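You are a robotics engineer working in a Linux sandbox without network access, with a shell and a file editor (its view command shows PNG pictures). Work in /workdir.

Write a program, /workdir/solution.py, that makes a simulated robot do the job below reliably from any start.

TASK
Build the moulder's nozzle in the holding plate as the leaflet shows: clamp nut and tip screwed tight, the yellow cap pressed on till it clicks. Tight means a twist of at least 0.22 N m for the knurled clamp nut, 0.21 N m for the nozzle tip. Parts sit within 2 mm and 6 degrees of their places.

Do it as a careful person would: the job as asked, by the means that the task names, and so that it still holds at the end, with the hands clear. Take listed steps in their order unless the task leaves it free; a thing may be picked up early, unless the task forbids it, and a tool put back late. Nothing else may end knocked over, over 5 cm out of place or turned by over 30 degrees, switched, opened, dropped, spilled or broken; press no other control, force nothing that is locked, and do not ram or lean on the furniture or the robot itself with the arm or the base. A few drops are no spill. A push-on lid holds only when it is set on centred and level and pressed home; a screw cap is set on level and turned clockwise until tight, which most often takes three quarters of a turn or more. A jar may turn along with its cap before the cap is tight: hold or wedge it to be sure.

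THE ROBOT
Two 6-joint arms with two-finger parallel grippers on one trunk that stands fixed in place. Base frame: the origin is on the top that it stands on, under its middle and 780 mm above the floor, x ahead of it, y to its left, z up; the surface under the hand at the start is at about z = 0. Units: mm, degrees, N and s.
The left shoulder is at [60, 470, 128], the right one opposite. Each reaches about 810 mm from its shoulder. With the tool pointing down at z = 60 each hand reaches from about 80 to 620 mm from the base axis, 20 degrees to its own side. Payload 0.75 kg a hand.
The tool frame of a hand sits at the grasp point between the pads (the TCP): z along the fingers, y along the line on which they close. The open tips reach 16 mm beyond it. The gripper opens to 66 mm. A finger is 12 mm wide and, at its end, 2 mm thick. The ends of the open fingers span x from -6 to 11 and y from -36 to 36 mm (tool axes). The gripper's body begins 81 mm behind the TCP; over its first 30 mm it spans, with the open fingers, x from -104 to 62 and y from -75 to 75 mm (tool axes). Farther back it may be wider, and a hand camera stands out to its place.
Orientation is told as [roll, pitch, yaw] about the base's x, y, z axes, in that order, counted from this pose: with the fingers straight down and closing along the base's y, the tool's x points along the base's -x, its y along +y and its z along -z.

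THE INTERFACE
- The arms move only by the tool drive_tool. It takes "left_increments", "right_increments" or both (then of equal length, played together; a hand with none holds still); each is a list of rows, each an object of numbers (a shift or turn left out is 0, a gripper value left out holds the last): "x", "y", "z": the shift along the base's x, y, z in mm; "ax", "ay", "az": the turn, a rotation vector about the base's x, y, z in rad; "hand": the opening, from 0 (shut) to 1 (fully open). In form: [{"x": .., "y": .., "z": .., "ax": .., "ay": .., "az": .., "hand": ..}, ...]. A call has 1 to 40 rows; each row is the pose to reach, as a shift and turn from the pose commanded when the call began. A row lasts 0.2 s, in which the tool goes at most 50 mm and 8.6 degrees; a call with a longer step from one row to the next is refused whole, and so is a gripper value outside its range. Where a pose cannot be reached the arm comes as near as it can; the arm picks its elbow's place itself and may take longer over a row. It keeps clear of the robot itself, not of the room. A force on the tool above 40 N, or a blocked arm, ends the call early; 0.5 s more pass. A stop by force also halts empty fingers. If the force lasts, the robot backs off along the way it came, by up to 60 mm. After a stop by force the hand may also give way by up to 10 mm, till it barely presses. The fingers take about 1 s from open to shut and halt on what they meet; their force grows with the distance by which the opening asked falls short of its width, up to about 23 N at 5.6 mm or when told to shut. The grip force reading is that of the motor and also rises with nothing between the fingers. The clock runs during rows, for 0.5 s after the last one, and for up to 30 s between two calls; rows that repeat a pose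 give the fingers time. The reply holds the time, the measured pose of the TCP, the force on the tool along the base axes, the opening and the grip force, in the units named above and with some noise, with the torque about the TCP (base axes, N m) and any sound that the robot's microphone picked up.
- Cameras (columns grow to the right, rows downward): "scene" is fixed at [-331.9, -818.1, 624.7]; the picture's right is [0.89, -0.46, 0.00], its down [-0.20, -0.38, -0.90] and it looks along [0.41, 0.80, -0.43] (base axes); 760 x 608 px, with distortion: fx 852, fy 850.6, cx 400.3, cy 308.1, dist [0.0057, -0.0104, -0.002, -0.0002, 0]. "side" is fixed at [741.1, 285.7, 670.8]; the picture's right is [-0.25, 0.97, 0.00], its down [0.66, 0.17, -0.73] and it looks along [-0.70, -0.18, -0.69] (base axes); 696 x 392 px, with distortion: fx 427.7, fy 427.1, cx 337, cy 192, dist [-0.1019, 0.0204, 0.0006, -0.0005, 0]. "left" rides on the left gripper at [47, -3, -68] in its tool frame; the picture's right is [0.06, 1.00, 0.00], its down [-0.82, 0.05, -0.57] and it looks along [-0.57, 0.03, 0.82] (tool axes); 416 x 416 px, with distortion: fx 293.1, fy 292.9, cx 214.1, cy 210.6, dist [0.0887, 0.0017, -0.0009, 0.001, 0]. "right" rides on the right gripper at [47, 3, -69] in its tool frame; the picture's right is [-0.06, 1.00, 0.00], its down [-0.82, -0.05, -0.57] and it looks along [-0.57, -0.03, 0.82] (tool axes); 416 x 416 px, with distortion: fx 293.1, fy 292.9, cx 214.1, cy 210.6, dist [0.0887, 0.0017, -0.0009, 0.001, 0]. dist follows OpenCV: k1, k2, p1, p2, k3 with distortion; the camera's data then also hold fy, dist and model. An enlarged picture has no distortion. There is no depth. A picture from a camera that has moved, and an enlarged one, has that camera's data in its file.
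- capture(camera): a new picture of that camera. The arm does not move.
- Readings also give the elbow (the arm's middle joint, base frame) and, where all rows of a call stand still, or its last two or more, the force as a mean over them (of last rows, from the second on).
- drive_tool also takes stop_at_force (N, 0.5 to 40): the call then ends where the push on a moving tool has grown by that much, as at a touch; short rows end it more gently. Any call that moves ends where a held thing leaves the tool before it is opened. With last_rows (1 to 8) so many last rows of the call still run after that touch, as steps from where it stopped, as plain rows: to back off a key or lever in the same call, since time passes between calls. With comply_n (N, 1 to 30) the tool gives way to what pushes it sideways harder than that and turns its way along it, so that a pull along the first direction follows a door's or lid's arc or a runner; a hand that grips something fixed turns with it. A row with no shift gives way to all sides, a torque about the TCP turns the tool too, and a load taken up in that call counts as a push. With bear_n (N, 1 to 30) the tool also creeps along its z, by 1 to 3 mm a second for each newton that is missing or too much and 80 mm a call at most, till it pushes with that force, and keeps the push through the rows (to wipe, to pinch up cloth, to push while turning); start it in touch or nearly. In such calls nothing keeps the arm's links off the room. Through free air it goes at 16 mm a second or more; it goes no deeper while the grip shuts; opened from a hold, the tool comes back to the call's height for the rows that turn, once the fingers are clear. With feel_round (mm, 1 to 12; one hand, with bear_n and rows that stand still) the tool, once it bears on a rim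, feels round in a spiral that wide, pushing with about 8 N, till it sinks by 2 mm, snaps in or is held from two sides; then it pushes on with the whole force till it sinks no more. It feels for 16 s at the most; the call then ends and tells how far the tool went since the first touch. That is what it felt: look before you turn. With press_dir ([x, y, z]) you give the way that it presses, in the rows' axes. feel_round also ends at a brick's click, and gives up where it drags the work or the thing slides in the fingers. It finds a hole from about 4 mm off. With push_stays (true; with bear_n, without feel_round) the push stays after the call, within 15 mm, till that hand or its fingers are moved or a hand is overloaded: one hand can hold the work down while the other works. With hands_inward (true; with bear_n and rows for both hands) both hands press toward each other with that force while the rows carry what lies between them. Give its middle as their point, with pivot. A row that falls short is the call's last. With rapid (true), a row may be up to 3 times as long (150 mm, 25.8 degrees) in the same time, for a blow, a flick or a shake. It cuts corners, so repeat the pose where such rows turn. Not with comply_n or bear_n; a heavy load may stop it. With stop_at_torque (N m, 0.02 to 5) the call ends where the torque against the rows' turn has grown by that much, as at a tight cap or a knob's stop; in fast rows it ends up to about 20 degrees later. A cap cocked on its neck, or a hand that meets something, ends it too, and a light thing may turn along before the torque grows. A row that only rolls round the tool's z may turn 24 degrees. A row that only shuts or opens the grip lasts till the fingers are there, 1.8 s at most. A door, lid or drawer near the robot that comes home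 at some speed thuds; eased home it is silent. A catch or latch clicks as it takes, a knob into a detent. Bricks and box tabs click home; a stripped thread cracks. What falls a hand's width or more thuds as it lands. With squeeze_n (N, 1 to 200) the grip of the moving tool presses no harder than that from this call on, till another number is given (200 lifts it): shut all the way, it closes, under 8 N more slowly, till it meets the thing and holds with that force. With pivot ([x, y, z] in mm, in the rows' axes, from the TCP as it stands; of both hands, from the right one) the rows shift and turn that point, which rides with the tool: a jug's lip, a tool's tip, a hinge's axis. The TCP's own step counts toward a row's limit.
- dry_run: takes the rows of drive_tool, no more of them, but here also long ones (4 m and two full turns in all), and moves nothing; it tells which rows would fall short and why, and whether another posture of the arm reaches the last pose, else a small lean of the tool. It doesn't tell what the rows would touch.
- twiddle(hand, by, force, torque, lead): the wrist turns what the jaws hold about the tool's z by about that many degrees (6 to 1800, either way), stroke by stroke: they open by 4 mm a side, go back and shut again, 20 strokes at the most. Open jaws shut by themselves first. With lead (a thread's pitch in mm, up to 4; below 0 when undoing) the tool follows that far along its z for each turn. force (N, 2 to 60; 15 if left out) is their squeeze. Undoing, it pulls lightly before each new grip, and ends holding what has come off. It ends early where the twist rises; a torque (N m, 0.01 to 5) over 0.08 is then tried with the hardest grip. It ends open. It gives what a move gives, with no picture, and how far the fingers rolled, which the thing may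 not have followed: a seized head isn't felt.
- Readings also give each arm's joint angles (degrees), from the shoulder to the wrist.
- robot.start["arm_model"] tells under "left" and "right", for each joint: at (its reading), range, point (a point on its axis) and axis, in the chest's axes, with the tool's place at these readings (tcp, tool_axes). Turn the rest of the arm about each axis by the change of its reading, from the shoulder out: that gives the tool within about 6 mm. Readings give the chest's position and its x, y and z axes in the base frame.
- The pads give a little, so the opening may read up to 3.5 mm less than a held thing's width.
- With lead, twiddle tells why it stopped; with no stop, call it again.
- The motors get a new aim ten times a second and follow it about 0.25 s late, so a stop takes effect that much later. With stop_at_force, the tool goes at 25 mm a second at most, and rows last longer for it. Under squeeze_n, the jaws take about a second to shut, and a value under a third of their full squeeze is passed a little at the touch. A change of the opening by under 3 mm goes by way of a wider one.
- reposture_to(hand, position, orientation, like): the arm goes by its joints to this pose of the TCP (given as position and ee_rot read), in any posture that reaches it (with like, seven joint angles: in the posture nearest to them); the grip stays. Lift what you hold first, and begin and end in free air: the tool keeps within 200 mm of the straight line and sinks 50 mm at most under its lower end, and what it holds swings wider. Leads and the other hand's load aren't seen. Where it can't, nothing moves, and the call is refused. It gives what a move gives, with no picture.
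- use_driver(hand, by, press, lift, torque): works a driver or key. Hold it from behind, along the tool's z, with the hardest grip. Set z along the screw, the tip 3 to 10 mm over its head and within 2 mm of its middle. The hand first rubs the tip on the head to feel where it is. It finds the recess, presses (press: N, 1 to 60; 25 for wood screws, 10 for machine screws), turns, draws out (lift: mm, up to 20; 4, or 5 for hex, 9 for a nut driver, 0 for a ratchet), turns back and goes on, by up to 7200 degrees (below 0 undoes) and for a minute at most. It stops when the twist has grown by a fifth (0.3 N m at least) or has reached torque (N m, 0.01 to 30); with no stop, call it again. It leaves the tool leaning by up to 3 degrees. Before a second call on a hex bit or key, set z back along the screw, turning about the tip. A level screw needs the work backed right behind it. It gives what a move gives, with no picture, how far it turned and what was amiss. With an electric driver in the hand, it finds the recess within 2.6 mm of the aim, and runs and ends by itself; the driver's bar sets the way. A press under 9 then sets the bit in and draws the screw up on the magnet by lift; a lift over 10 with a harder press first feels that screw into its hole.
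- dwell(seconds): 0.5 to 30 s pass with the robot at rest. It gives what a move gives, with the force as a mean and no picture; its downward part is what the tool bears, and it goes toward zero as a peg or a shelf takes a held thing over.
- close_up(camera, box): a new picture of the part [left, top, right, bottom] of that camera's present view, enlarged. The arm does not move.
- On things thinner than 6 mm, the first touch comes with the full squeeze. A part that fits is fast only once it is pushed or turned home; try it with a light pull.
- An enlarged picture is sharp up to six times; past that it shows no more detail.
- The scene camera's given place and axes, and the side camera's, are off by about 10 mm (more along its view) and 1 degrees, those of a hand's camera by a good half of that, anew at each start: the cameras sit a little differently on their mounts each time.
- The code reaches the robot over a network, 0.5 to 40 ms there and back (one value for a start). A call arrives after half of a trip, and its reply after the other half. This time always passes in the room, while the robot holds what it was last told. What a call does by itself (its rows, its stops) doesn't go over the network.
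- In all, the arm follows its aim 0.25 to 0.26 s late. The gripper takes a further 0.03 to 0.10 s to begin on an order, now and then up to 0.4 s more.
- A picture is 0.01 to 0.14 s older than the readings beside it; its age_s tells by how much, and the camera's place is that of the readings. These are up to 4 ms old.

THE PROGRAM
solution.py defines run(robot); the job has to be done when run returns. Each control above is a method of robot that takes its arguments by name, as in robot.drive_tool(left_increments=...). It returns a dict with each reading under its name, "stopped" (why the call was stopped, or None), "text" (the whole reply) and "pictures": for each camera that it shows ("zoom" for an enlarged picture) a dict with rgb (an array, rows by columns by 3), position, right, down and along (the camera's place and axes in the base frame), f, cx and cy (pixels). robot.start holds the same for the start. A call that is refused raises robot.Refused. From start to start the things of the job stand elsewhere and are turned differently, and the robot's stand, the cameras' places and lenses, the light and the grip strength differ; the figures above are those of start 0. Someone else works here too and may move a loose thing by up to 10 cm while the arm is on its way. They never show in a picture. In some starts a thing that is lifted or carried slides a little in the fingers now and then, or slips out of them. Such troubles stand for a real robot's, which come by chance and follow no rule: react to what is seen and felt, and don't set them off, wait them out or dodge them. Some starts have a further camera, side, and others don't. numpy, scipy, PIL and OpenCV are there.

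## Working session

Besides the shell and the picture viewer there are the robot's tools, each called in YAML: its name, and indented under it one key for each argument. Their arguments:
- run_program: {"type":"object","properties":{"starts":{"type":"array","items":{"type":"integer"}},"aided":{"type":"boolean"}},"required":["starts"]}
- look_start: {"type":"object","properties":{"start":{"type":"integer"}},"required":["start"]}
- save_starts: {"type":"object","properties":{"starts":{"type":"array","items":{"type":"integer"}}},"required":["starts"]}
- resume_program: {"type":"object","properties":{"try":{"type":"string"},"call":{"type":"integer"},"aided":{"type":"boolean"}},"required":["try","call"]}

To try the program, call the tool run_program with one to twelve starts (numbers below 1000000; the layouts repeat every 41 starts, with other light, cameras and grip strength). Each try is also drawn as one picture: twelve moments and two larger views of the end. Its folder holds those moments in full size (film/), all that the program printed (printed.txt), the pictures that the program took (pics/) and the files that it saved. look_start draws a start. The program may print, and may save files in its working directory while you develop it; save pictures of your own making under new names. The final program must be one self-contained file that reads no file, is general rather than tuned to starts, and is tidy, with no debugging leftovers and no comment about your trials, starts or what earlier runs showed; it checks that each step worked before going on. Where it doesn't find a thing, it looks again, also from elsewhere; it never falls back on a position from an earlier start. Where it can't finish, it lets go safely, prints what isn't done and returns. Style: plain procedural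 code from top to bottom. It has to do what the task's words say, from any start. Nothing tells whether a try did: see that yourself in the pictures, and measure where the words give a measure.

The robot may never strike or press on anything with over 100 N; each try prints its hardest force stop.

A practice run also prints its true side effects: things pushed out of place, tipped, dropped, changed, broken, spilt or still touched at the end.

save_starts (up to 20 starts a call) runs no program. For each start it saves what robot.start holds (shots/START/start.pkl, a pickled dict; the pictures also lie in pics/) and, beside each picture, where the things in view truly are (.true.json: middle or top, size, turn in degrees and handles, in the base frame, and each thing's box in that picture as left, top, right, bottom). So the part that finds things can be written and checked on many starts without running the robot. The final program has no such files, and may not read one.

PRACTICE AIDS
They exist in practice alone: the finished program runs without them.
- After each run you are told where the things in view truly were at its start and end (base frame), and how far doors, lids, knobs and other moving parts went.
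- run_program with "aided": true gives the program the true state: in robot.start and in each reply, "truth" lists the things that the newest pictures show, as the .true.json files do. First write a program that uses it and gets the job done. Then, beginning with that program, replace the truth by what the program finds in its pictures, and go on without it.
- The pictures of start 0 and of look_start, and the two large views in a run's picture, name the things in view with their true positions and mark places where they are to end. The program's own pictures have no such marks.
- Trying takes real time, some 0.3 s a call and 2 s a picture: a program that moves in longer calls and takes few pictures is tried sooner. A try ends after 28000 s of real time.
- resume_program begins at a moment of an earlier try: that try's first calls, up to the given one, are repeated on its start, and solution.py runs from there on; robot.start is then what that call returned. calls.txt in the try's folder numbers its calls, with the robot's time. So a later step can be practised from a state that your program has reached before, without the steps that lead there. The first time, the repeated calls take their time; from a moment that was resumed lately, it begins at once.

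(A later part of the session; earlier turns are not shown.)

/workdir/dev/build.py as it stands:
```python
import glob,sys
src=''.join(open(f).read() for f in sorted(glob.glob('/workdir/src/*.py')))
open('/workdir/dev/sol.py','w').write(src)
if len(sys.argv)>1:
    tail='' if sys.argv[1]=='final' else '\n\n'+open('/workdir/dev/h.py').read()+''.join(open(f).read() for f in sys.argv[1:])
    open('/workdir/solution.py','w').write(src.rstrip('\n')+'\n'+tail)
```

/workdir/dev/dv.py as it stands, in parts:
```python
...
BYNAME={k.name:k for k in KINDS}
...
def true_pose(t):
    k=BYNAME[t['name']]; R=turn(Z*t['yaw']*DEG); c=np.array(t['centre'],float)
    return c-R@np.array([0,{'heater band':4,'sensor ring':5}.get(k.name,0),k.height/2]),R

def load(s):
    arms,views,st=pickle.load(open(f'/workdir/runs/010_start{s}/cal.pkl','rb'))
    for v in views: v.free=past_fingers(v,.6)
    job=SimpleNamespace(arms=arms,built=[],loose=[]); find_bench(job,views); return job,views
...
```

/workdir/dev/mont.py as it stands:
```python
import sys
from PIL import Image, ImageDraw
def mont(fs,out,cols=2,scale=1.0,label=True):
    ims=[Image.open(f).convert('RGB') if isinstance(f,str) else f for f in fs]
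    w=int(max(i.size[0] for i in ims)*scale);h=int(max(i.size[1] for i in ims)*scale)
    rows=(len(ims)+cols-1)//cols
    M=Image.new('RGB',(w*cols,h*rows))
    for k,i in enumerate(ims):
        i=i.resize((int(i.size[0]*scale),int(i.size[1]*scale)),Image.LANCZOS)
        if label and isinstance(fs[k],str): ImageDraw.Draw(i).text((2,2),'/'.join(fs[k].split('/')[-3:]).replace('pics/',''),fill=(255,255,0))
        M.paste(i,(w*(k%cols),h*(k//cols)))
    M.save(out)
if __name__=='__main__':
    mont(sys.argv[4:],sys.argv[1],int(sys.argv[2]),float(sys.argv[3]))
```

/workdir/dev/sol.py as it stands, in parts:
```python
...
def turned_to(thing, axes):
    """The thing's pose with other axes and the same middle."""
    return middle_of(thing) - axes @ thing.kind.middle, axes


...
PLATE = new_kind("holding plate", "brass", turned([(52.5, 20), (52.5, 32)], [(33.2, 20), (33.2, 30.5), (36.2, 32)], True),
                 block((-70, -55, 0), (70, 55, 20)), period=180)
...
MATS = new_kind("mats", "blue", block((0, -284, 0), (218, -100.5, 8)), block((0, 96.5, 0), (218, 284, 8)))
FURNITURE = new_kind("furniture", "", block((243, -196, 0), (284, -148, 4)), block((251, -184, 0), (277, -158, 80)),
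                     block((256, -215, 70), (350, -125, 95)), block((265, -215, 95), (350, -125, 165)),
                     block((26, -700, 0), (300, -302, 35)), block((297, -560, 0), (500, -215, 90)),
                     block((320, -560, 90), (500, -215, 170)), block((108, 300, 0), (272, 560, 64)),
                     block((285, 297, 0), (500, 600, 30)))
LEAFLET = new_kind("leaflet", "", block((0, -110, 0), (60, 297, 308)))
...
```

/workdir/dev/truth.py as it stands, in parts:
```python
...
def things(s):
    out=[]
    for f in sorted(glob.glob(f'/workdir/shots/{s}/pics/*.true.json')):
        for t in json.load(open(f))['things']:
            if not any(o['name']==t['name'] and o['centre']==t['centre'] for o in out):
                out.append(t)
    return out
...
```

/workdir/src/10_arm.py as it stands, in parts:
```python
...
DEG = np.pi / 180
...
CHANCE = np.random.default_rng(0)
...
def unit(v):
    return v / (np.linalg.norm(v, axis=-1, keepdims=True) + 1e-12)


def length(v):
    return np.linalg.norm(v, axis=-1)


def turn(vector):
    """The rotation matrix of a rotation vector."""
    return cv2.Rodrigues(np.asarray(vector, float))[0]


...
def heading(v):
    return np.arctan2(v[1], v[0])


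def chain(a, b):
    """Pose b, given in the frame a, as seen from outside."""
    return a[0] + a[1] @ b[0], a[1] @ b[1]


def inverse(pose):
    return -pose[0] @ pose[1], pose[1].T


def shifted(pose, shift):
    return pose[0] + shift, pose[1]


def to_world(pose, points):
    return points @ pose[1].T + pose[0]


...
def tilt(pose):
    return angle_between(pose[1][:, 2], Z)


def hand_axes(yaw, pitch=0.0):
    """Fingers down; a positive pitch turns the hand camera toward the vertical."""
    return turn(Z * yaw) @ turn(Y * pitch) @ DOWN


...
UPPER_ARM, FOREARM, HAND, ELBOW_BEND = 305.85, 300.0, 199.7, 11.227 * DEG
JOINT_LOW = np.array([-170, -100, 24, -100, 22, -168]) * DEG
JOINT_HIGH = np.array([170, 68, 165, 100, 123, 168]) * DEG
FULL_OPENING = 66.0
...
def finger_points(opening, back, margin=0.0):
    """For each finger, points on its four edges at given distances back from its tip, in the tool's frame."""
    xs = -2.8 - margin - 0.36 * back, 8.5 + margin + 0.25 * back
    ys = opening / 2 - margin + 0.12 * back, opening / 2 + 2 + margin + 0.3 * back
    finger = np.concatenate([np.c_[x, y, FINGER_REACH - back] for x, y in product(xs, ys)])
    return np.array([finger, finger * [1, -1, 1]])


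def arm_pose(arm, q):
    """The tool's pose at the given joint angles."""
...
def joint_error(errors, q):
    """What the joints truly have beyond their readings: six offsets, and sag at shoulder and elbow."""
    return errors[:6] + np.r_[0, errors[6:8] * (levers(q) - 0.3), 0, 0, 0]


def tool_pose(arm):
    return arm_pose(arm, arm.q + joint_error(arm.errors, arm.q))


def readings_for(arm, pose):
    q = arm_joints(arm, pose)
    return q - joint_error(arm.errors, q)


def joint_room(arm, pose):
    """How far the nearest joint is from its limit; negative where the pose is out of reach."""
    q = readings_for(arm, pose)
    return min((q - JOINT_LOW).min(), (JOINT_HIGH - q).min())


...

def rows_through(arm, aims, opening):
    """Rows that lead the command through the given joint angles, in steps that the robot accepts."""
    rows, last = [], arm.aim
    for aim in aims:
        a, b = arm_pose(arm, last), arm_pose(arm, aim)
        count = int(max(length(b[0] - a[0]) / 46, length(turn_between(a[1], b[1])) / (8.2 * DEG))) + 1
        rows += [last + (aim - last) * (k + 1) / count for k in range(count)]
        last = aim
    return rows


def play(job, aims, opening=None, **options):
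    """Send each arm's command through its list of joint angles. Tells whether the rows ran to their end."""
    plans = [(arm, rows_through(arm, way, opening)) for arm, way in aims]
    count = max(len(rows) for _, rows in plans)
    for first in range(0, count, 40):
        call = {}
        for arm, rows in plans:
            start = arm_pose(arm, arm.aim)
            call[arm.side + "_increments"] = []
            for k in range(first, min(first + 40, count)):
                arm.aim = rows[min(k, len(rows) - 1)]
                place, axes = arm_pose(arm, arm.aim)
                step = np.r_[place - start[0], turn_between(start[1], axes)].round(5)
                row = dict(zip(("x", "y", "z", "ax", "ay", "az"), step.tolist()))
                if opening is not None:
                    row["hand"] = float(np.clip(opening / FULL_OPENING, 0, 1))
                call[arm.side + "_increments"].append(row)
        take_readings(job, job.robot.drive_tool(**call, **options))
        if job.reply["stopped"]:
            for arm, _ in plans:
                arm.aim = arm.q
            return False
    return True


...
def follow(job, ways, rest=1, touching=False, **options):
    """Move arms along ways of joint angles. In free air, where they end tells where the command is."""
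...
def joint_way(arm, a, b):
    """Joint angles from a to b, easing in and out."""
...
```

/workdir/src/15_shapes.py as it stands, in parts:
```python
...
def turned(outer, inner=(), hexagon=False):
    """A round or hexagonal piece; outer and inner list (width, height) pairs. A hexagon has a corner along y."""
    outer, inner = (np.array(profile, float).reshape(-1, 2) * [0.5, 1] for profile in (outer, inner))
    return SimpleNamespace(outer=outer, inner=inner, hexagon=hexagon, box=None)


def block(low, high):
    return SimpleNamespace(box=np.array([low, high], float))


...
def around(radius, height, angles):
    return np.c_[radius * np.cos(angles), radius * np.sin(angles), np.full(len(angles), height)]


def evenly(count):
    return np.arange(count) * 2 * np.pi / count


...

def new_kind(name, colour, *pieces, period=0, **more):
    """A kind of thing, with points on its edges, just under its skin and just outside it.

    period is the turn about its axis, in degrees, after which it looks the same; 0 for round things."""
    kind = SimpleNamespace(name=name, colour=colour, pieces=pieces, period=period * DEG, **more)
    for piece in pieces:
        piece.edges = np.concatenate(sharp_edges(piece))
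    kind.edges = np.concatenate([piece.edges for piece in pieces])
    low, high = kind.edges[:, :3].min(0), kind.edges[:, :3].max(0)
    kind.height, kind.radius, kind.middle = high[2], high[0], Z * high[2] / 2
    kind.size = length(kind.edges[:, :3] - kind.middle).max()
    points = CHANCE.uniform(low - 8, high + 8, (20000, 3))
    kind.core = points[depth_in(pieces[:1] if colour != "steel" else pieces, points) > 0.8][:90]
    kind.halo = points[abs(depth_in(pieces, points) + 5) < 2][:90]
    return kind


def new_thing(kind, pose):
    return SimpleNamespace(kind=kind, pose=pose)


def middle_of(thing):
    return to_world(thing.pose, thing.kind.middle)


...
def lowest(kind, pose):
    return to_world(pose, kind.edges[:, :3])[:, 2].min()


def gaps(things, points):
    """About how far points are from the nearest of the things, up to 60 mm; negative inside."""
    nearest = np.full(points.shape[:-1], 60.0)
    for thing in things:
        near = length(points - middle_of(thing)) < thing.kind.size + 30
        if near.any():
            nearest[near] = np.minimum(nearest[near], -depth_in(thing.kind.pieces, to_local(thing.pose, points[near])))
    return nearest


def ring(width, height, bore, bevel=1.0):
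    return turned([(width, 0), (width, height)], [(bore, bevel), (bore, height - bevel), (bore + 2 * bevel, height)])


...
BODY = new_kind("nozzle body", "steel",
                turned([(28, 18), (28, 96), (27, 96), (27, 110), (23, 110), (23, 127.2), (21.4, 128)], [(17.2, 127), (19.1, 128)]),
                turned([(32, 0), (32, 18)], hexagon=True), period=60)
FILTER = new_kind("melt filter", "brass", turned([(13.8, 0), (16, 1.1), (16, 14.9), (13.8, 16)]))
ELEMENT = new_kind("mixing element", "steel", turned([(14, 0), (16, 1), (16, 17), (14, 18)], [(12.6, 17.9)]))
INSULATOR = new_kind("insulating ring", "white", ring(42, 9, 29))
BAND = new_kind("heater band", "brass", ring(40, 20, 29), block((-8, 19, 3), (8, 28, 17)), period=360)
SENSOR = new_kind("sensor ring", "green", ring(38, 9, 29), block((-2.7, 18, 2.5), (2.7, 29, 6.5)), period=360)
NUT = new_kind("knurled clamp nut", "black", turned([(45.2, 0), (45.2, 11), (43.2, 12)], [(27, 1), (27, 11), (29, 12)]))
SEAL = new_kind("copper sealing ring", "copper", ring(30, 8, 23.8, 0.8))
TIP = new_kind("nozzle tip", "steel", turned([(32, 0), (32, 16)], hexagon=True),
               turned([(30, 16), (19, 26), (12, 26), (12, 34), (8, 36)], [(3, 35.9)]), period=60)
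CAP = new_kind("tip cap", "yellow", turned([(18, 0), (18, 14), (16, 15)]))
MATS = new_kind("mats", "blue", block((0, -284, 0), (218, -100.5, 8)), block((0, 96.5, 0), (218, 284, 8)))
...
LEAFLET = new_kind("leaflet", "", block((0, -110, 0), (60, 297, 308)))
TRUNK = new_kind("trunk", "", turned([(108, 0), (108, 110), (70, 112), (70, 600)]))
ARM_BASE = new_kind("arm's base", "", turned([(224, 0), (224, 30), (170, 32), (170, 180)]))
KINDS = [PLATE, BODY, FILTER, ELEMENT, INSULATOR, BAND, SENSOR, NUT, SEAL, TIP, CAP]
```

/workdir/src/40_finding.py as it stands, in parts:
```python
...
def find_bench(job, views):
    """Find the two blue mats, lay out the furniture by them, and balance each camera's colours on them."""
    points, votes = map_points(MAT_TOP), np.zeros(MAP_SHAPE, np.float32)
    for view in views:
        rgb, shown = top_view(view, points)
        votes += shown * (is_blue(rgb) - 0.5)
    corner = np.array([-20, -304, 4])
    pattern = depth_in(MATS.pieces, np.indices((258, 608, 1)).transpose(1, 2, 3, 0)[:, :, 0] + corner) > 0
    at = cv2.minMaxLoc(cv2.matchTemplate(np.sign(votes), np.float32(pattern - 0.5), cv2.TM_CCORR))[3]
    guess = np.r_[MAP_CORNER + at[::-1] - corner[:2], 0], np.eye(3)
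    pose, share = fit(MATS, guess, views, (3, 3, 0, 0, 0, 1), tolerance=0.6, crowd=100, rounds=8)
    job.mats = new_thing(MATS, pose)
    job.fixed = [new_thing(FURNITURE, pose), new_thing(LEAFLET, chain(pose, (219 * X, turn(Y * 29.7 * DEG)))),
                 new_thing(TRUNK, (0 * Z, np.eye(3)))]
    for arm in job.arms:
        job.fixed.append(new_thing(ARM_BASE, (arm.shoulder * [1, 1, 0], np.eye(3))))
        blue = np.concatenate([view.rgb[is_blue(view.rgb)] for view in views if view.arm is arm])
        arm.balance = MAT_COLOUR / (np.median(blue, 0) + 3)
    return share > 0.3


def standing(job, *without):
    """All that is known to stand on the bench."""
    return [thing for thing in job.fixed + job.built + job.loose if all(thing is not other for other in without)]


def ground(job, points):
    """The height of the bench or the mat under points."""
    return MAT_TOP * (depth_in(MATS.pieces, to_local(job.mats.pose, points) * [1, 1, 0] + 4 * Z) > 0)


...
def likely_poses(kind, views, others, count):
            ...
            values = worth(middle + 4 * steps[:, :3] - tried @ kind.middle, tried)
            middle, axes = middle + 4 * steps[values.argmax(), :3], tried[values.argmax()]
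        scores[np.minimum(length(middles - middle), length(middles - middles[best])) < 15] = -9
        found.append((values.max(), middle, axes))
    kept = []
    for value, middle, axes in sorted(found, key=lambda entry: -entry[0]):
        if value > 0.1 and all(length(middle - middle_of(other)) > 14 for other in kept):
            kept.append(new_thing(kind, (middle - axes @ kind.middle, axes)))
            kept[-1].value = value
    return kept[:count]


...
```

View /workdir/dev/m1.png

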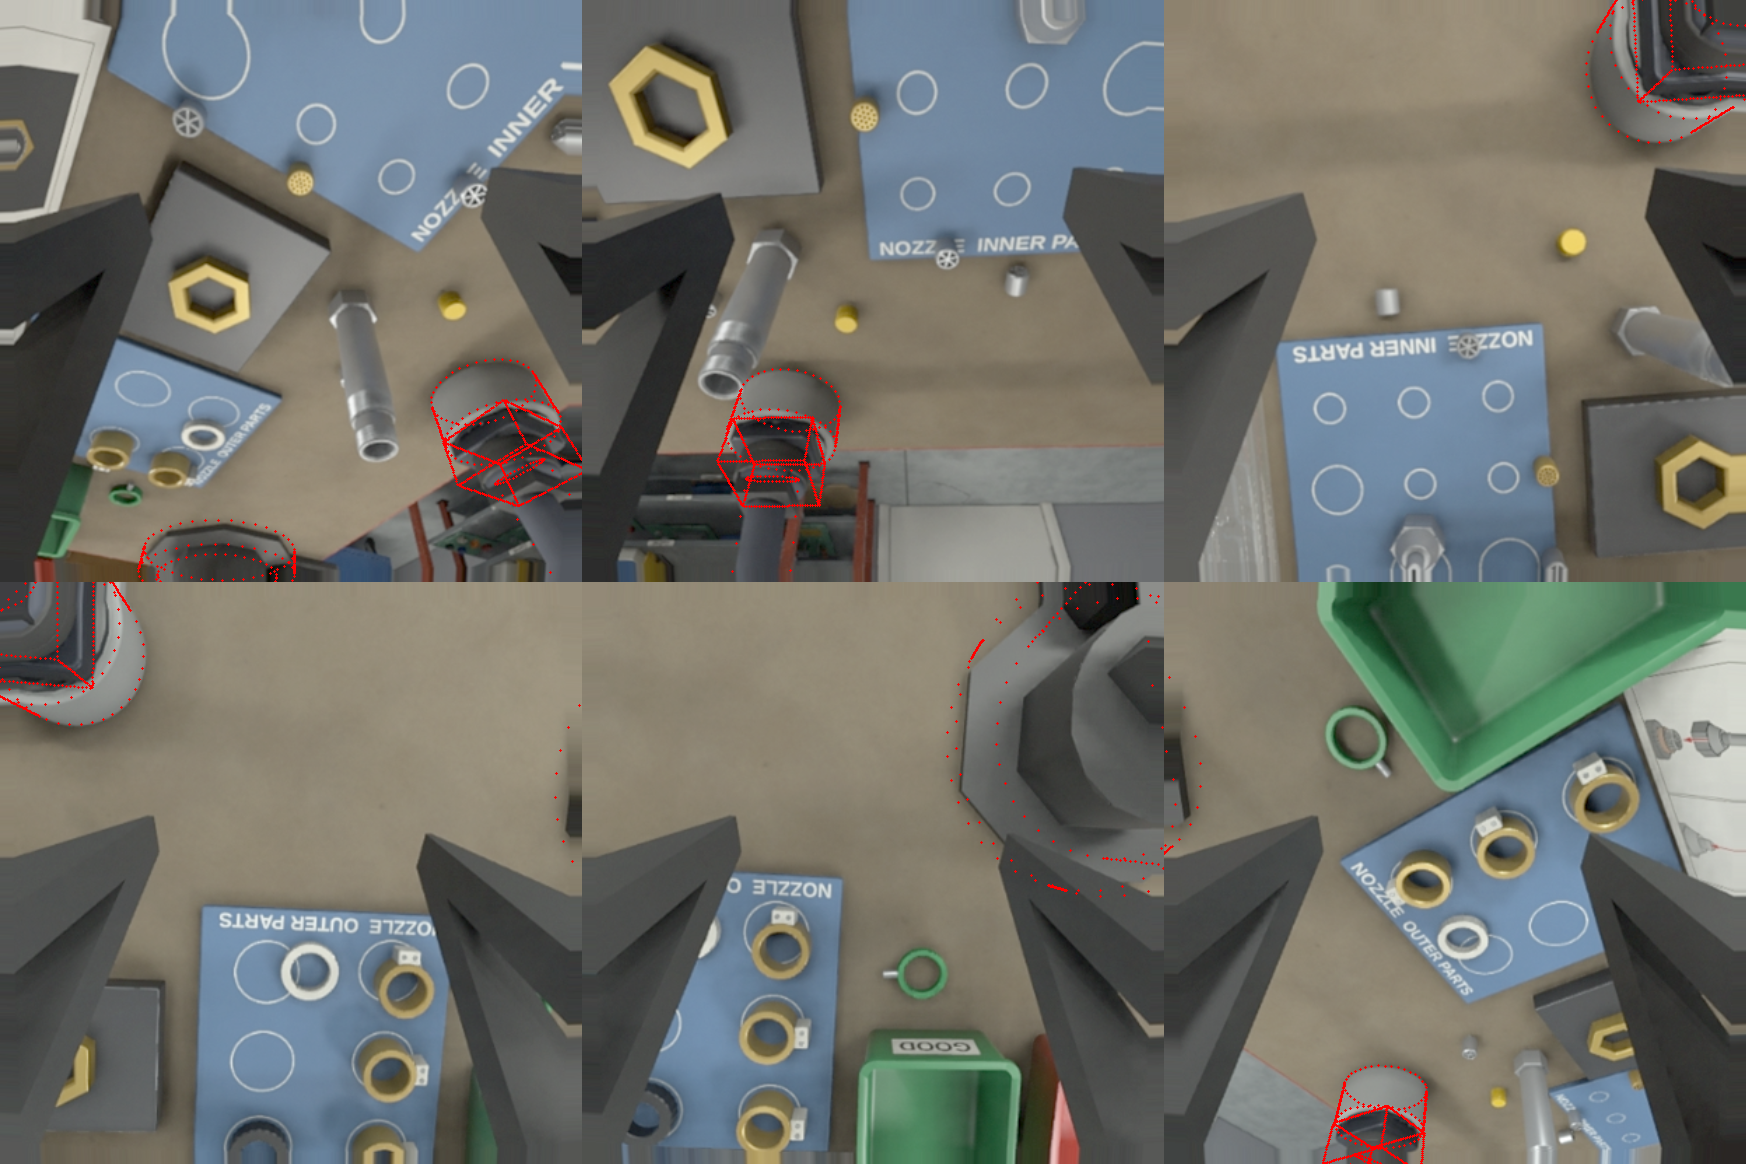

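View /workdir/dev/m2.png

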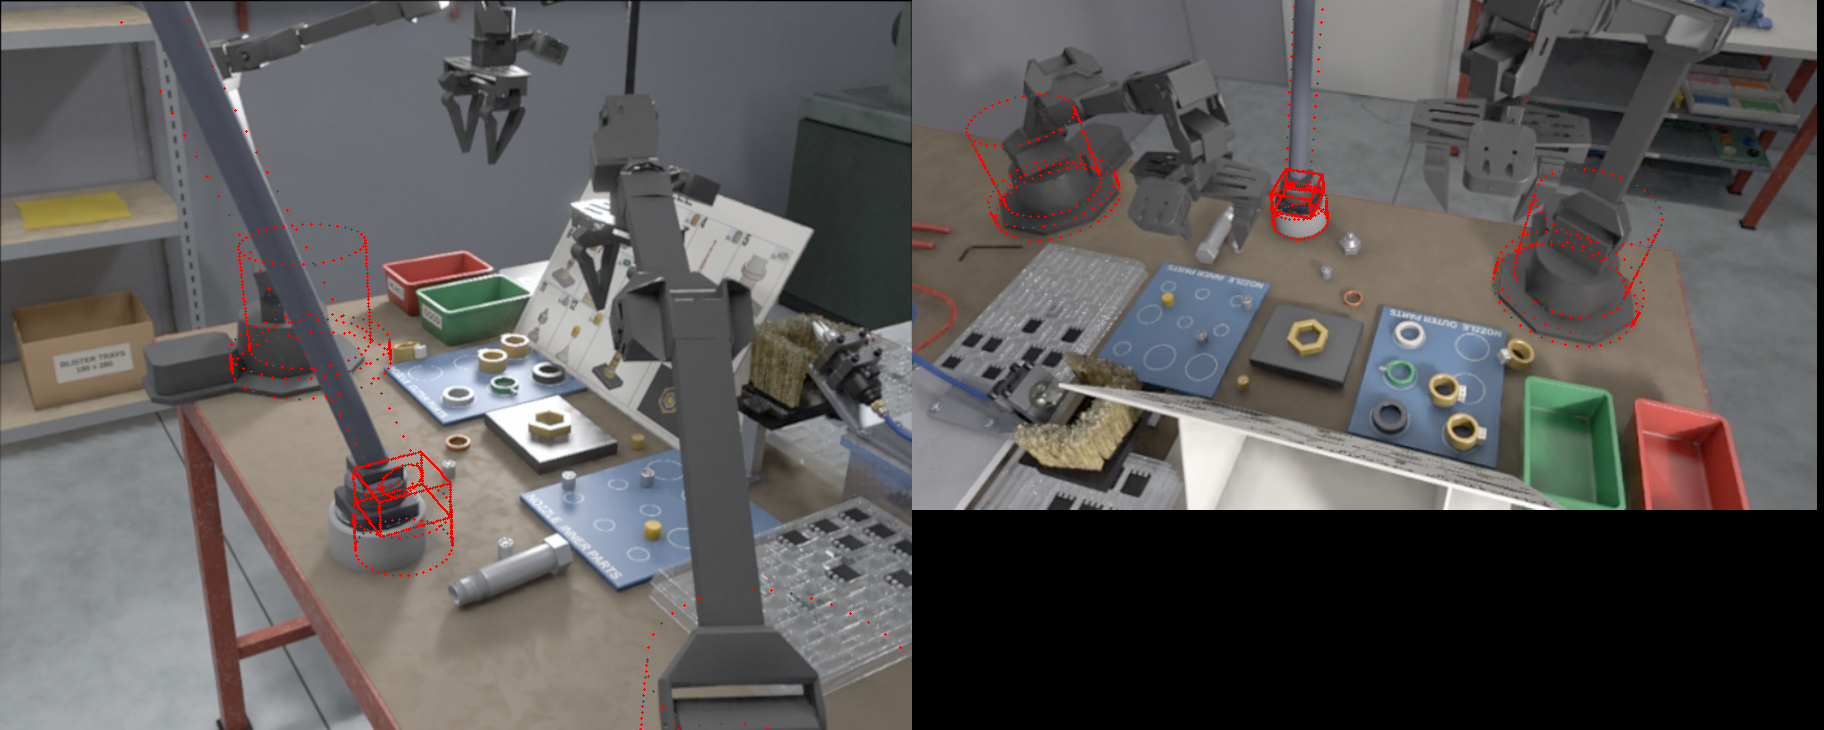

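```bash
cd /workdir && python3 - <<'E'
p='src/15_shapes.py'; s=open(p).read()
s=s.replace('TRUNK = new_kind("trunk", "", turned([(108, 0), (108, 110), (70, 112), (70, 600)]))','''TRUNK = new_kind("trunk", "", turned([(104, 0), (104, 47)]), block((-40, -39, 47), (40, 39, 75)), turned([(64, 75), (64, 105)]))
MAST = new_kind("mast", "", turned([(56, 0), (56, 600)]))''').replace("turned([(224, 0), (224, 30), (170, 32), (170, 180)])","turned([(224, 0), (224, 20), (160, 22), (160, 180)])")
s=s.replace('''    nearest = np.full(points.shape[:-1], 60.0)
    for thing in things:
        near = length(points - middle_of(thing)) < thing.kind.size + 30
''','''    nearest = np.full(points.shape[:-1], 40.0)
    squares = np.einsum("...i,...i", points, points)
    for thing in things:
        middle = middle_of(thing)
        near = squares - points @ (2 * middle) < (thing.kind.size + 40) ** 2 - middle @ middle
''').replace("up to 60 mm","up to 40 mm")
s=s.replace('''def new_kind(name, colour, *pieces, period=0, **more):''','''def new_kind(name, colour, *pieces, period=0, grips=()):''').replace("period=period * DEG, **more)","period=period * DEG, grips=grips)")
s=s.replace('''0 for round things."""''','''0 for round things.
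    grips are the heights at which it may be gripped, the best first."""''')
s=s.replace("hexagon=True), period=60)","hexagon=True), period=60, grips=(104, 84, 60))").replace("(13.8, 16)]))","(13.8, 16)]), grips=(11,))").replace("[(12.6, 17.9)]))","[(12.6, 17.9)]), grips=(12,))")
s=s.replace("ring(42, 9, 29))","ring(42, 9, 29), grips=(6.5,))").replace("(8, 28, 17)), period=360)","(8, 28, 17)), period=360, grips=(12,))").replace("6.5)), period=360)","6.5)), period=360, grips=(6.5,))")
s=s.replace("(29, 12)]))","(29, 12)]),\n               grips=(7,))").replace("ring(30, 8, 23.8, 0.8))","ring(30, 8, 23.8, 0.8), grips=(6,))").replace("[(3, 35.9)]), period=60)","[(3, 35.9)]), period=60, grips=(8,))")
s=s.replace("turned([(18, 0), (18, 14), (16, 15)]))","turned([(18, 0), (18, 14), (16, 15)]), grips=(8,))")
open(p,'w').write(s)
p='src/40_finding.py'; s=open(p).read()
s=s.replace("new_thing(TRUNK, (0 * Z, np.eye(3)))]","new_thing(TRUNK, (0 * Z, np.eye(3))), new_thing(MAST, (80 * Z, turn(-Y * 22 * DEG)))]")
s=s.replace("            kept[-1].value = value\n","")
open(p,'w').write(s)
p='src/10_arm.py'; s=open(p).read()
s=s.replace("JOINT_LOW = np.array([-170, -100, 24, -100, 22, -168])","JOINT_LOW = np.array([-170, -100, 38, -115, 20, -168])").replace("JOINT_HIGH = np.array([170, 68, 165, 100, 123, 168])","JOINT_HIGH = np.array([170, 68, 165, 115, 123, 168])")
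s=s.replace("def rows_through(arm, aims, opening):","def rows_through(arm, aims):").replace("rows_through(arm, way, opening)","rows_through(arm, way)")
s=s.replace('''        if job.reply["stopped"]:
''','''        if job.reply["stopped"] or "out of reach" in job.reply["text"]:
''')
open(p,'w').write(s)
E
cat > src/50_moving.py <<'E'
# ---------------------------------------------------------------- moving without touching


class Stuck(Exception):
    """The job can't go on."""


def grid(*axes):
    return np.array(list(product(*axes)), float)


FINGER_STATIONS = np.array([0, 3, 6, 10, 14, 19, 25, 32, 40, 50, 62, 75, 90.0])
HAND_POINTS = np.r_[grid((-45, -18, 9, 36, 62), np.linspace(-75, 75, 7), (-81, -111)), grid((-9, 0), (-9, 9), (-81,)),
                    grid((-104, -75), (-48, -24, 0, 24, 48), (-81, -111)), grid((62,), (-24, 0, 24), (-58,)),
                    grid((-120, -80, -40, 0, 45), (-45, 0, 45), (-125, -160))]
PARKED = {"left": (np.array([300.0, 500, 250]), hand_axes(0)), "right": (np.array([260.0, -470, 250]), hand_axes(0))}


def clearances(job, arm, way, opening, others, load=None):
    """For each set of joint angles, the gap from the arm and its load to the things, and that to the bench."""
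    local = np.r_[finger_points(opening, FINGER_STATIONS).reshape(-1, 3), HAND_POINTS]
    bulk = np.r_[np.tile(0.05 * FINGER_STATIONS, 8), np.full(len(HAND_POINTS), 6.0)]
    if load:
        local = np.r_[local, to_world(load.pose, np.r_[load.kind.edges[::6, :3], load.kind.core[::3]])]
    bulk = np.r_[bulk, np.zeros(len(local) - len(bulk)), np.full(6, 42.0)]
    points = []
    for q in way:
        place, axes = arm_pose(arm, q + joint_error(arm.errors, q))
        forearm = around(np.sin(q[1] + q[2]), np.cos(q[1] + q[2]), q[:1])
        points.append(np.r_[to_world((place, axes), local), place - HAND * axes[:, 2] - forearm * np.arange(0, 300, 50)[:, None]])
    points = np.array(points)
    return (gaps(others, points) - bulk).min(1), (np.minimum(points[..., 2], gaps([job.mats], points)) - bulk).min(1)


def effort(a, b):
    """About how many rows it takes from one set of joint angles to another."""
    return length((a - b) * [12, 12, 9, 6, 6, 6])


def route(job, arm, goal):
    """Joint angles that lead to a pose, over and around what stands on the bench; None if there is no way."""
    ends, last = [tool_pose(arm), goal], readings_for(arm, goal)

    def room(way):
        return np.minimum(*clearances(job, arm, way, arm.opening, standing(job), arm.holds))

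    def above(pose, reach):
        shift = Z * CHANCE.uniform(20, 220) + CHANCE.normal(0, reach, 3) * [1, 1, 0]
        return np.clip(readings_for(arm, shifted(pose, shift)), JOINT_LOW + 8 * DEG, JOINT_HIGH - 2 * DEG)

    options = [[arm.q, last]]
    for k in range(150):
        options.append([arm.q, *(above(end, k / 2) for end in (ends, ends, ends[:1], ends[1:])[k % 4]), last])
    at_ends = np.minimum(room([arm.q, last]) - 2, 5)
    for stops in sorted(options, key=lambda stops: sum(map(effort, stops, stops[1:])) + len(stops)):
        way = np.concatenate([np.linspace(a, b, int(2.5 * effort(a, b)) + 3) for a, b in zip(stops, stops[1:])])
        needed = [min(20, at_ends[0] + 7 * effort(arm.q, q), at_ends[1] + 7 * effort(q, last)) for q in way]
        if all(np.all(room(way[k::3]) > needed[k::3]) for k in range(3)):
            return [q for a, b in zip(stops, stops[1:]) for q in joint_way(arm, a, b)]
    return None


def go(job, arm, pose):
    """Take a hand to a pose in free air, with the other one out of the way. Tells whether it got there."""
    for other in job.arms:
        if other is not arm and pose is not PARKED[arm.side] and not park(job, other):
            return False
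    for _ in range(3):
        way = route(job, arm, pose)
        if way and follow(job, [(arm, way)]) and length(tool_pose(arm)[0] - pose[0]) < 15:
            return True
    return False


def park(job, arm):
    return length(tool_pose(arm)[0] - PARKED[arm.side][0]) < 30 or go(job, arm, PARKED[arm.side])


def strain(arm, *poses):
    """Nought for poses well within an arm's reach, one at its limit, and endless beyond."""
    room = min(joint_room(arm, pose) for pose in poses)
    return np.inf if room < 0 else max(0.0, 1 - room / (20 * DEG))


E
cat > src/60_planning.py <<'E'
# ---------------------------------------------------------------- choosing grips and places

PAD = np.array([2.8, 0.0, 12.0])
APPROACH = 36.0
HOVER = 20.0


def new_step(kind, mouth, seat, lead_in):
    """A part's foot enters at mouth and ends at seat, both above the body's foot, and is led in by lead_in at least."""
    return SimpleNamespace(kind=kind, mouth=mouth, seat=seat, lead_in=lead_in)


STEPS = [new_step(BODY, 12, 0, 12), new_step(FILTER, 128, 40, 3.5),
         *(new_step(ELEMENT, 128, 56 + 17.3 * k, 3.5) for k in range(4)),
         new_step(INSULATOR, 128, 18, 75), new_step(BAND, 128, 27, 75), new_step(BAND, 128, 47, 70),
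         new_step(SENSOR, 128, 67, 55), new_step(BAND, 128, 76, 48), new_step(NUT, 128, 96, 26),
         new_step(SEAL, 128, 110, 12), new_step(TIP, 128, 118, 5), new_step(CAP, 154, 144.5, 9.5)]


def grip_width(kind):
    return 28.0 if kind is BODY else 2 * kind.radius


def seat_pose(job, height, spin=0.0):
    """The pose of a part on the nozzle's axis. At no spin its terminal points away from the robot."""
    return job.nozzle[0] + Z * height, job.nozzle[1] @ turn(Z * spin)


def way_to_mount(job, arm, load, step):
    """The spin at which a hand can best mount its load, and how far it can lead it in; None if it can't."""
    def hand(spin, depth):
        return chain(seat_pose(job, step.mouth - depth, spin), inverse(load.pose))

    spins = {BODY.name: evenly(6), BAND.name: [0.0], SENSOR.name: [0.0]}.get(load.kind.name, evenly(18))
    costs = [strain(arm, hand(spin, -HOVER), hand(spin, step.lead_in)) + 0.2 * abs(readings_for(arm, hand(spin, 0))[3::2]).sum()
             for spin in spins]
    depths = np.linspace(step.lead_in, min(step.mouth - step.seat, 3 * step.lead_in), 8)
    for cost, spin in sorted(zip(costs, spins))[:5]:
        if cost < np.inf:
            way = [readings_for(arm, hand(spin, depth)) for depth in (-HOVER, 0, *depths)]
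            free = np.minimum(*clearances(job, arm, way, grip_width(load.kind) + 4, standing(job, job.wanted))) > -0.3
            if free[:3].all():
                return SimpleNamespace(cost=cost, spin=spin, depth=depths[np.cumprod(free).sum() - 3])
    return None


def free_spots(job, kind):
    """Level places with room around them that both arms reach well, the best first."""
    spots = grid(np.arange(100, 340, 12), np.arange(-130, 130, 12), (0,))
    spots[:, 2] = ground(job, spots)
    rims = spots[:, None] + around(kind.radius + 8, 0, evenly(12))
    level = np.all(ground(job, rims) == spots[:, 2:], 1)
    others = standing(job, job.wanted)
    room = gaps(others, rims + 5 * Z).min(1) + 0.3 * gaps(others, spots[:, None] + around(70, 60, evenly(12))).min(1)
    return spots[np.argsort(0.08 * length(spots - [170, 10, 0]) + CHANCE.normal(0, 1, len(spots)) - room - 100 * level)]


def way_to_set_down(job, arm, load):
    """Where a hand can stand its load up or, failing that, lay it down so that it can be stood up next time."""
    kind, others, options = load.kind, standing(job, job.wanted), []
    for rank, spot in enumerate(free_spots(job, kind)[:40:8]):
        for yaw, lean in product(evenly(12), (0, 90) if kind is BODY else (0, 9, 18, 90, 102)):
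            back = -load.pose[1][2] * [1, 1, 0] + 1e-3 * X
            axes = turn(Z * yaw) @ turn(unit(np.cross(back, Z)) * lean * DEG)
            place = spot - axes @ kind.middle
            pose = place + Z * (spot[2] - lowest(kind, (place, axes))), axes
            hand = chain(pose, inverse(load.pose))
            awkward = 4 + abs(axes[1, 2]) + axes[0, 2] if lean > 45 else lean / 12
            options.append((strain(arm, hand, shifted(hand, APPROACH * Z)) + awkward + 0.2 * rank, pose, hand))
    for cost, pose, hand in sorted((option for option in options if option[0] < np.inf), key=lambda option: option[0]):
        way = [readings_for(arm, shifted(hand, shift)) for shift in (0, HOVER * Z, -APPROACH * hand[1][:, 2])]
        beside, below = clearances(job, arm, way, grip_width(kind) + 14, others, load)
        if beside.min() > 6 and below.min() > -1:
            return SimpleNamespace(cost=cost, pose=pose, hand=hand)
    return None


def possible_grips(job, thing):
    """The ways in which either hand can get at a thing, the easiest first."""
    kind, grips = thing.kind, []
    slope = np.sin(tilt(thing.pose))
    level = heading(thing.pose[1][2]) if slope > 0.1 else 0.0
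    spins = evenly(6) + np.pi / 2 if kind is TIP else evenly(24) + level
    for (rank, height), spin, lean in product(enumerate(kind.grips), spins, np.arange(-180, 180, 9) * DEG):
        axes = hand_axes(spin, lean)
        local = Z * height - axes @ PAD, axes
        pose = chain(thing.pose, local)
        if -pose[1][2, 2] > 0.55 and abs(pose[1][2, 1]) < 0.4:
            for arm in job.arms:
                cost = strain(arm, pose, shifted(pose, -APPROACH * pose[1][:, 2])) + 2.5 * abs(lean) + 0.3 * rank
                cost += abs(pose[1][2, 1]) + (0.1 * abs(height - 58) * slope if kind is BODY else 0)
                if cost < np.inf:
                    cost += 0.015 * effort(arm.q, readings_for(arm, pose)) + CHANCE.uniform(0, 0.01 + 0.3 * job.setbacks)
                    grips.append(SimpleNamespace(arm=arm, pose=pose, load=new_thing(kind, inverse(local)), cost=cost,
                                                 sort=(arm.side, rank, lean, spin if kind.period else 0), room=-9))
    for arm, extra in product(job.arms, (18, 12, 7)):
        own = [grip for grip in grips if grip.arm is arm and grip.room < extra / 2]
        if own:
            way = [readings_for(arm, shifted(grip.pose, -back * grip.pose[1][:, 2])) for grip in own for back in (0, 16, APPROACH)]
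            beside, below = (gap.reshape(-1, 3).min(1) for gap in clearances(job, arm, way, grip_width(kind) + extra, standing(job)))
            for grip, room in zip(own, np.where(below > -0.7, np.minimum(beside, extra / 2), -9)):
                if room > grip.room:
                    grip.room, grip.opening = room, grip_width(kind) + extra
    for grip in grips:
        grip.cost += np.interp(grip.room, (-3, 0, 2, 5, 9), (20, 9, 3, 0.6, 0))
    return sorted((grip for grip in grips if grip.room > -3), key=lambda grip: grip.cost)


def choose_grip(job, thing, step):
    """The best grip from which a thing can be mounted, or else be set down in a better way."""
    grips = possible_grips(job, thing)
    best, least = None, np.inf
    for onward, detour in ((lambda grip: way_to_mount(job, grip.arm, grip.load, step), 0),
                           (lambda grip: way_to_set_down(job, grip.arm, grip.load), 3)):
        tried = set()
        for grip in grips:
            if grip.sort not in tried and grip.cost + detour < least and len(tried) < (10 if detour else 120):
                tried.add(grip.sort)
                way = onward(grip)
                if way and grip.cost + way.cost + detour < least:
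                    best, least = grip, grip.cost + way.cost + detour
                    best.way = way
    return best


E
python3 dev/build.py; cd dev; python3 - <<'E'
import json
for s in (0,11,12,14,15,17,18,28,33,4,6,16):
    import truth
    print(s,[(t['name'].split()[-1],t['yaw'],t['tilt'],[k for k in t if k not in('name','centre','size','yaw','tilt','foot_top_z','box')]) for t in truth.things(s) if t.get('tilt',0)>3])
E
```

```text
0 [('body', 94.0, 91, []), ('band', -149.0, 14, [])]
11 [('body', -107.0, 91, []), ('band', 88.0, 16, [])]
12 [('body', 93.0, 91, []), ('ring', -33.0, 25, [])]
14 [('body', -148.0, 71, [])]
15 [('body', 89.0, 12, [])]
17 [('body', -153.0, 73, [])]
18 [('body', 172.0, 37, [])]
28 [('body', 5.0, 91, []), ('element', -87.0, 90, [])]
33 [('body', -77.0, 91, []), ('ring', 151.0, 25, [])]
4 [('element', -89.0, 90, []), ('ring', -180.0, 25, [])]
6 [('element', 93.0, 90, []), ('element', 90.0, 90, []), ('tip', 107.0, 21, [])]
16 [('tip', -44.0, 19, []), ('cap', -87.0, 89, [])]
```

```bash
cd /workdir/dev; cat > p1.py <<'E'
from dv import *
job,views=load(3); base=job.mats.pose; fixed=job.fixed
def world(s):
    T=[t for t in truth.things(s) if t['name'] in BYNAME]
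    pl=[t for t in T if t['name']==PLATE.name][0]; sh=round(pl['centre'][1]/100)*100
    pose=(np.array([173.,sh,0]),np.eye(3)); job.mats=new_thing(MATS,pose)
    job.fixed=[new_thing(FURNITURE, pose), new_thing(LEAFLET, chain(pose, (219 * X, turn(Y * 29.7 * DEG))))]+fixed[2:]
    job.loose=[]
    for t in T:
        k=BYNAME[t['name']]; th=new_thing(k,true_pose(t)); tl=t.get('tilt',0)*DEG
        if tl>.05:
            c=middle_of(th); hs=[(t['yaw']+90*SG)*DEG] if tl>1.4 else evenly(24)
            if k is BODY and tl<1.4: hs=[{14:-57,17:-62,15:-5,18:-8}[s]*DEG]
            ps=[turned_to(th,turn(np.array([-np.sin(h),np.cos(h),0])*tl)@th.pose[1]) for h in hs]
            th.pose=max(ps,key=lambda p:gaps([job.mats],to_world(p,k.edges[:,:3])).min()+min(0,lowest(k,p)))
        if k is PLATE: plate=th
        else: job.loose.append(th)
    A=plate.pose[1] if plate.pose[1][0,1]>0 else plate.pose[1]@turn(Z*np.pi)
    job.built=[plate]; job.nozzle=(plate.pose[0]+20*Z,A); job.setbacks=0
    for a in job.arms: a.q=readings_for(a,PARKED[a.side]); a.opening=66; a.holds=None
if __name__=='__main__':
  SG=int(sys.argv[1])
  for s in map(int,sys.argv[2:]):
    world(s); o=[]; t0=time.time()
    for st in STEPS:
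        c=[t for t in job.loose if t.kind is st.kind]
        if c:
            th=job.wanted=c[0]; g=choose_grip(job,th,st); job.loose=[t for t in job.loose if t is not th]
            nm=st.kind.name.split()[-1 if 'ring' not in st.kind.name else 0][:3]+(f'@{tilt(th.pose)/DEG:.0f}' if tilt(th.pose)>.05 else '')
            if not g: o.append(nm+':NONE')
            else:
                lean=180-tilt(g.load.pose)/DEG; sd=hasattr(g.way,'hand')
                if lean>10 or sd or g.room<4 or g.cost+g.way.cost>3: o.append(f"{nm}:{g.arm.side[0]}{lean:.0f},r{g.room:.0f}"+(f",set{tilt(g.way.pose)/DEG:.0f}" if sd else ''))
        job.built.append(new_thing(st.kind,seat_pose(job,st.seat)))
    print(s,*o,f'{time.time()-t0:.0f}s',flush=True)
E
export OMP_NUM_THREADS=1 OPENBLAS_NUM_THREADS=1; (timeout 500 python3 p1.py 1 0 6 14 15 > a.txt 2>&1 &  timeout 500 python3 p1.py 1 18 26 28 36 > b.txt 2>&1; wait); cat a.txt b.txt
```

```text
0 bod@91:NONE fil:NONE ele:NONE ele:NONE ele:NONE ele:NONE ins:NONE ban@14:NONE ban:NONE sen:NONE ban:NONE nut:NONE cop:NONE tip:NONE cap:NONE 14s
6 bod:NONE fil:NONE ele:NONE ele@90:NONE ele@90:NONE ele:NONE ins:NONE ban:NONE ban:NONE sen:NONE ban:NONE nut:NONE cop:NONE tip@21:NONE cap:NONE 15s
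14 bod@71:NONE fil:NONE ele:NONE ele:NONE ele:NONE ele:NONE ins:NONE ban:NONE ban:NONE sen:NONE ban:NONE nut:NONE cop:NONE tip:NONE cap:NONE 14s
15 bod@12:NONE fil:NONE ele:NONE ele:NONE ele:NONE ele:NONE ins:NONE ban:NONE ban:NONE sen:NONE ban:NONE nut:NONE cop:NONE tip:NONE cap:NONE 16s
18 bod@37:NONE fil:NONE ele:NONE ele:NONE ele:NONE ele:NONE ins:NONE ban:NONE ban:NONE sen:NONE ban:NONE nut:NONE cop:NONE tip:NONE cap:NONE 13s
26 bod:NONE fil:NONE ele:NONE ele:NONE ele:NONE ele:NONE ins:NONE ban:NONE ban:NONE sen:NONE ban:NONE nut:NONE cop:NONE tip:NONE cap:NONE 15s
28 bod@91:NONE fil:NONE ele:NONE ele@90:NONE ele:NONE ele:NONE ins:NONE ban:NONE ban:NONE sen:NONE ban:NONE nut:NONE cop:NONE tip:NONE cap:NONE 13s
36 bod:NONE fil:NONE ele:NONE ele:NONE ele:NONE ele:NONE ins:NONE ban@17:NONE ban:NONE sen:NONE ban:NONE nut:NONE cop:NONE tip:NONE cap:NONE 17s
```

```bash
cd /workdir; sed -i 's/points.shape\[:-1\], 40.0)/points.shape[:-1], 60.0)/; s/(thing.kind.size + 40)/(thing.kind.size + 60)/; s/up to 40 mm/up to 60 mm/' src/15_shapes.py; sed -i 's/np.full(6, 42.0)/np.full(6, 38.0)/' src/50_moving.py; python3 dev/build.py; cd dev
export OMP_NUM_THREADS=1 OPENBLAS_NUM_THREADS=1; (timeout 570 python3 p1.py 1 $(seq 0 20) > a.txt 2>&1 &  timeout 570 python3 p1.py 1 $(seq 21 40) > b.txt 2>&1; wait); cat a.txt b.txt | sed 's/ [a-z]*:r0,r[4-9],set0/ T/g'
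```

```text
0 bod@91:r54,r8 cap:l27,r9 12s
1 ele:r18,r9 ban:l18,r6 cap:r18,r8 14s
2 ele@90:r45,r9 ele:r27,r9 cap:r18,r8 11s
3 ele:r18,r9 ele:r18,r9 ele:r18,r9 tip:r18,r9 cap:r18,r9 12s
4 ele@90:r45,r9 sen:l0,r3 nut:l18,r9 cop@25:r54,r5 12s
5 T ele:l18,r9 cop:r36,r8 cap:l18,r9 12s
6 ele@90:r45,r4 ele@90:r45,r7 ele:r36,r9 tip@21:l18,r9 11s
7 ele@90:r54,r9 ele@90:NONE ele:NONE nut:l18,r9 cap:r36,r9 12s
8 tip:r18,r9 cap:r18,r9 13s
9 14s
10 ele:r27,r9 nut:l18,r9 cap:r18,r9 12s
11 bod@91:r45,r9 fil:r18,r7 ele:r18,r9 nut:l18,r9 cap:r18,r7 11s
12 bod@91:r36,r9 ele:r18,r9 nut:l18,r9 cop@25:r63,r6 11s
13 ele@90:r135,r4,set102 ele:r18,r9 12s
14 bod@71:NONE ele:l18,r9 nut:l18,r9 cap:NONE 13s
15 bod@12:r36,r6 ele:r18,r9 cap:l18,r9 15s
16 ele:r18,r4 ele:r18,r9 tip@19:r54,r7 cap@89:r45,r9 13s
17 bod@73:NONE ele:r36,r9 cop:l18,r9 11s
18 bod@37:r72,r9 ele:l18,r4 ban:l18,r8 11s
19 ele:l18,r9 ele@90:r45,r-0 nut:l18,r9 13s
20 ele@90:r63,r9 tip:r27,r9 cap:r18,r9 12s
21 T ele@90:l99,r-1 ele:r36,r9 cap:l27,r9 11s
22 fil:r45,r8 cap:r27,r9 12s
23 ele:l27,r9 tip@23:r54,r-3 cap:l18,r9 11s
24 cap:r18,r9 12s
25 tip:r27,r9 cap:r18,r9 12s
26 fil:l18,r9 ele:l27,r9 ele:l18,r8 cap:l27,r7 11s
27 tip:r18,r9 14s
28 bod@91:l72,r9 ele@90:NONE ele:r27,r9 nut:l18,r9 tip:r18,r9 cap:r18,r9 11s
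29 ele@90:r135,r4,set102 nut:l18,r9 12s
30 fil@90:NONE ele:r27,r9 ele@90:r99,r4 nut:l18,r9 cap:r18,r9 11s
31 ele:l27,r9 tip:r36,r9 cap:l18,r9 13s
32 fil:l18,r9 ele@90:r54,r6 cop:l18,r9 cap:l27,r9 10s
33 bod@91:r45,r8 fil:r18,r9 ele:r18,r9 cop@25:l18,r8 11s
34 fil@90:r54,r2 12s
35 cop:l18,r9 13s
36 13s
37 ele:r18,r2 ele:r18,r9 nut:l18,r9 14s
38 ele@90:r99,r4 tip:r36,r9 12s
39 nut:l18,r9 tip@24:r63,r9 cap:r18,r9 13s
40 ele:l18,r9 ele:l18,r9 cop:r36,r9 tip:l18,r7 cap:r36,r9 12s
```

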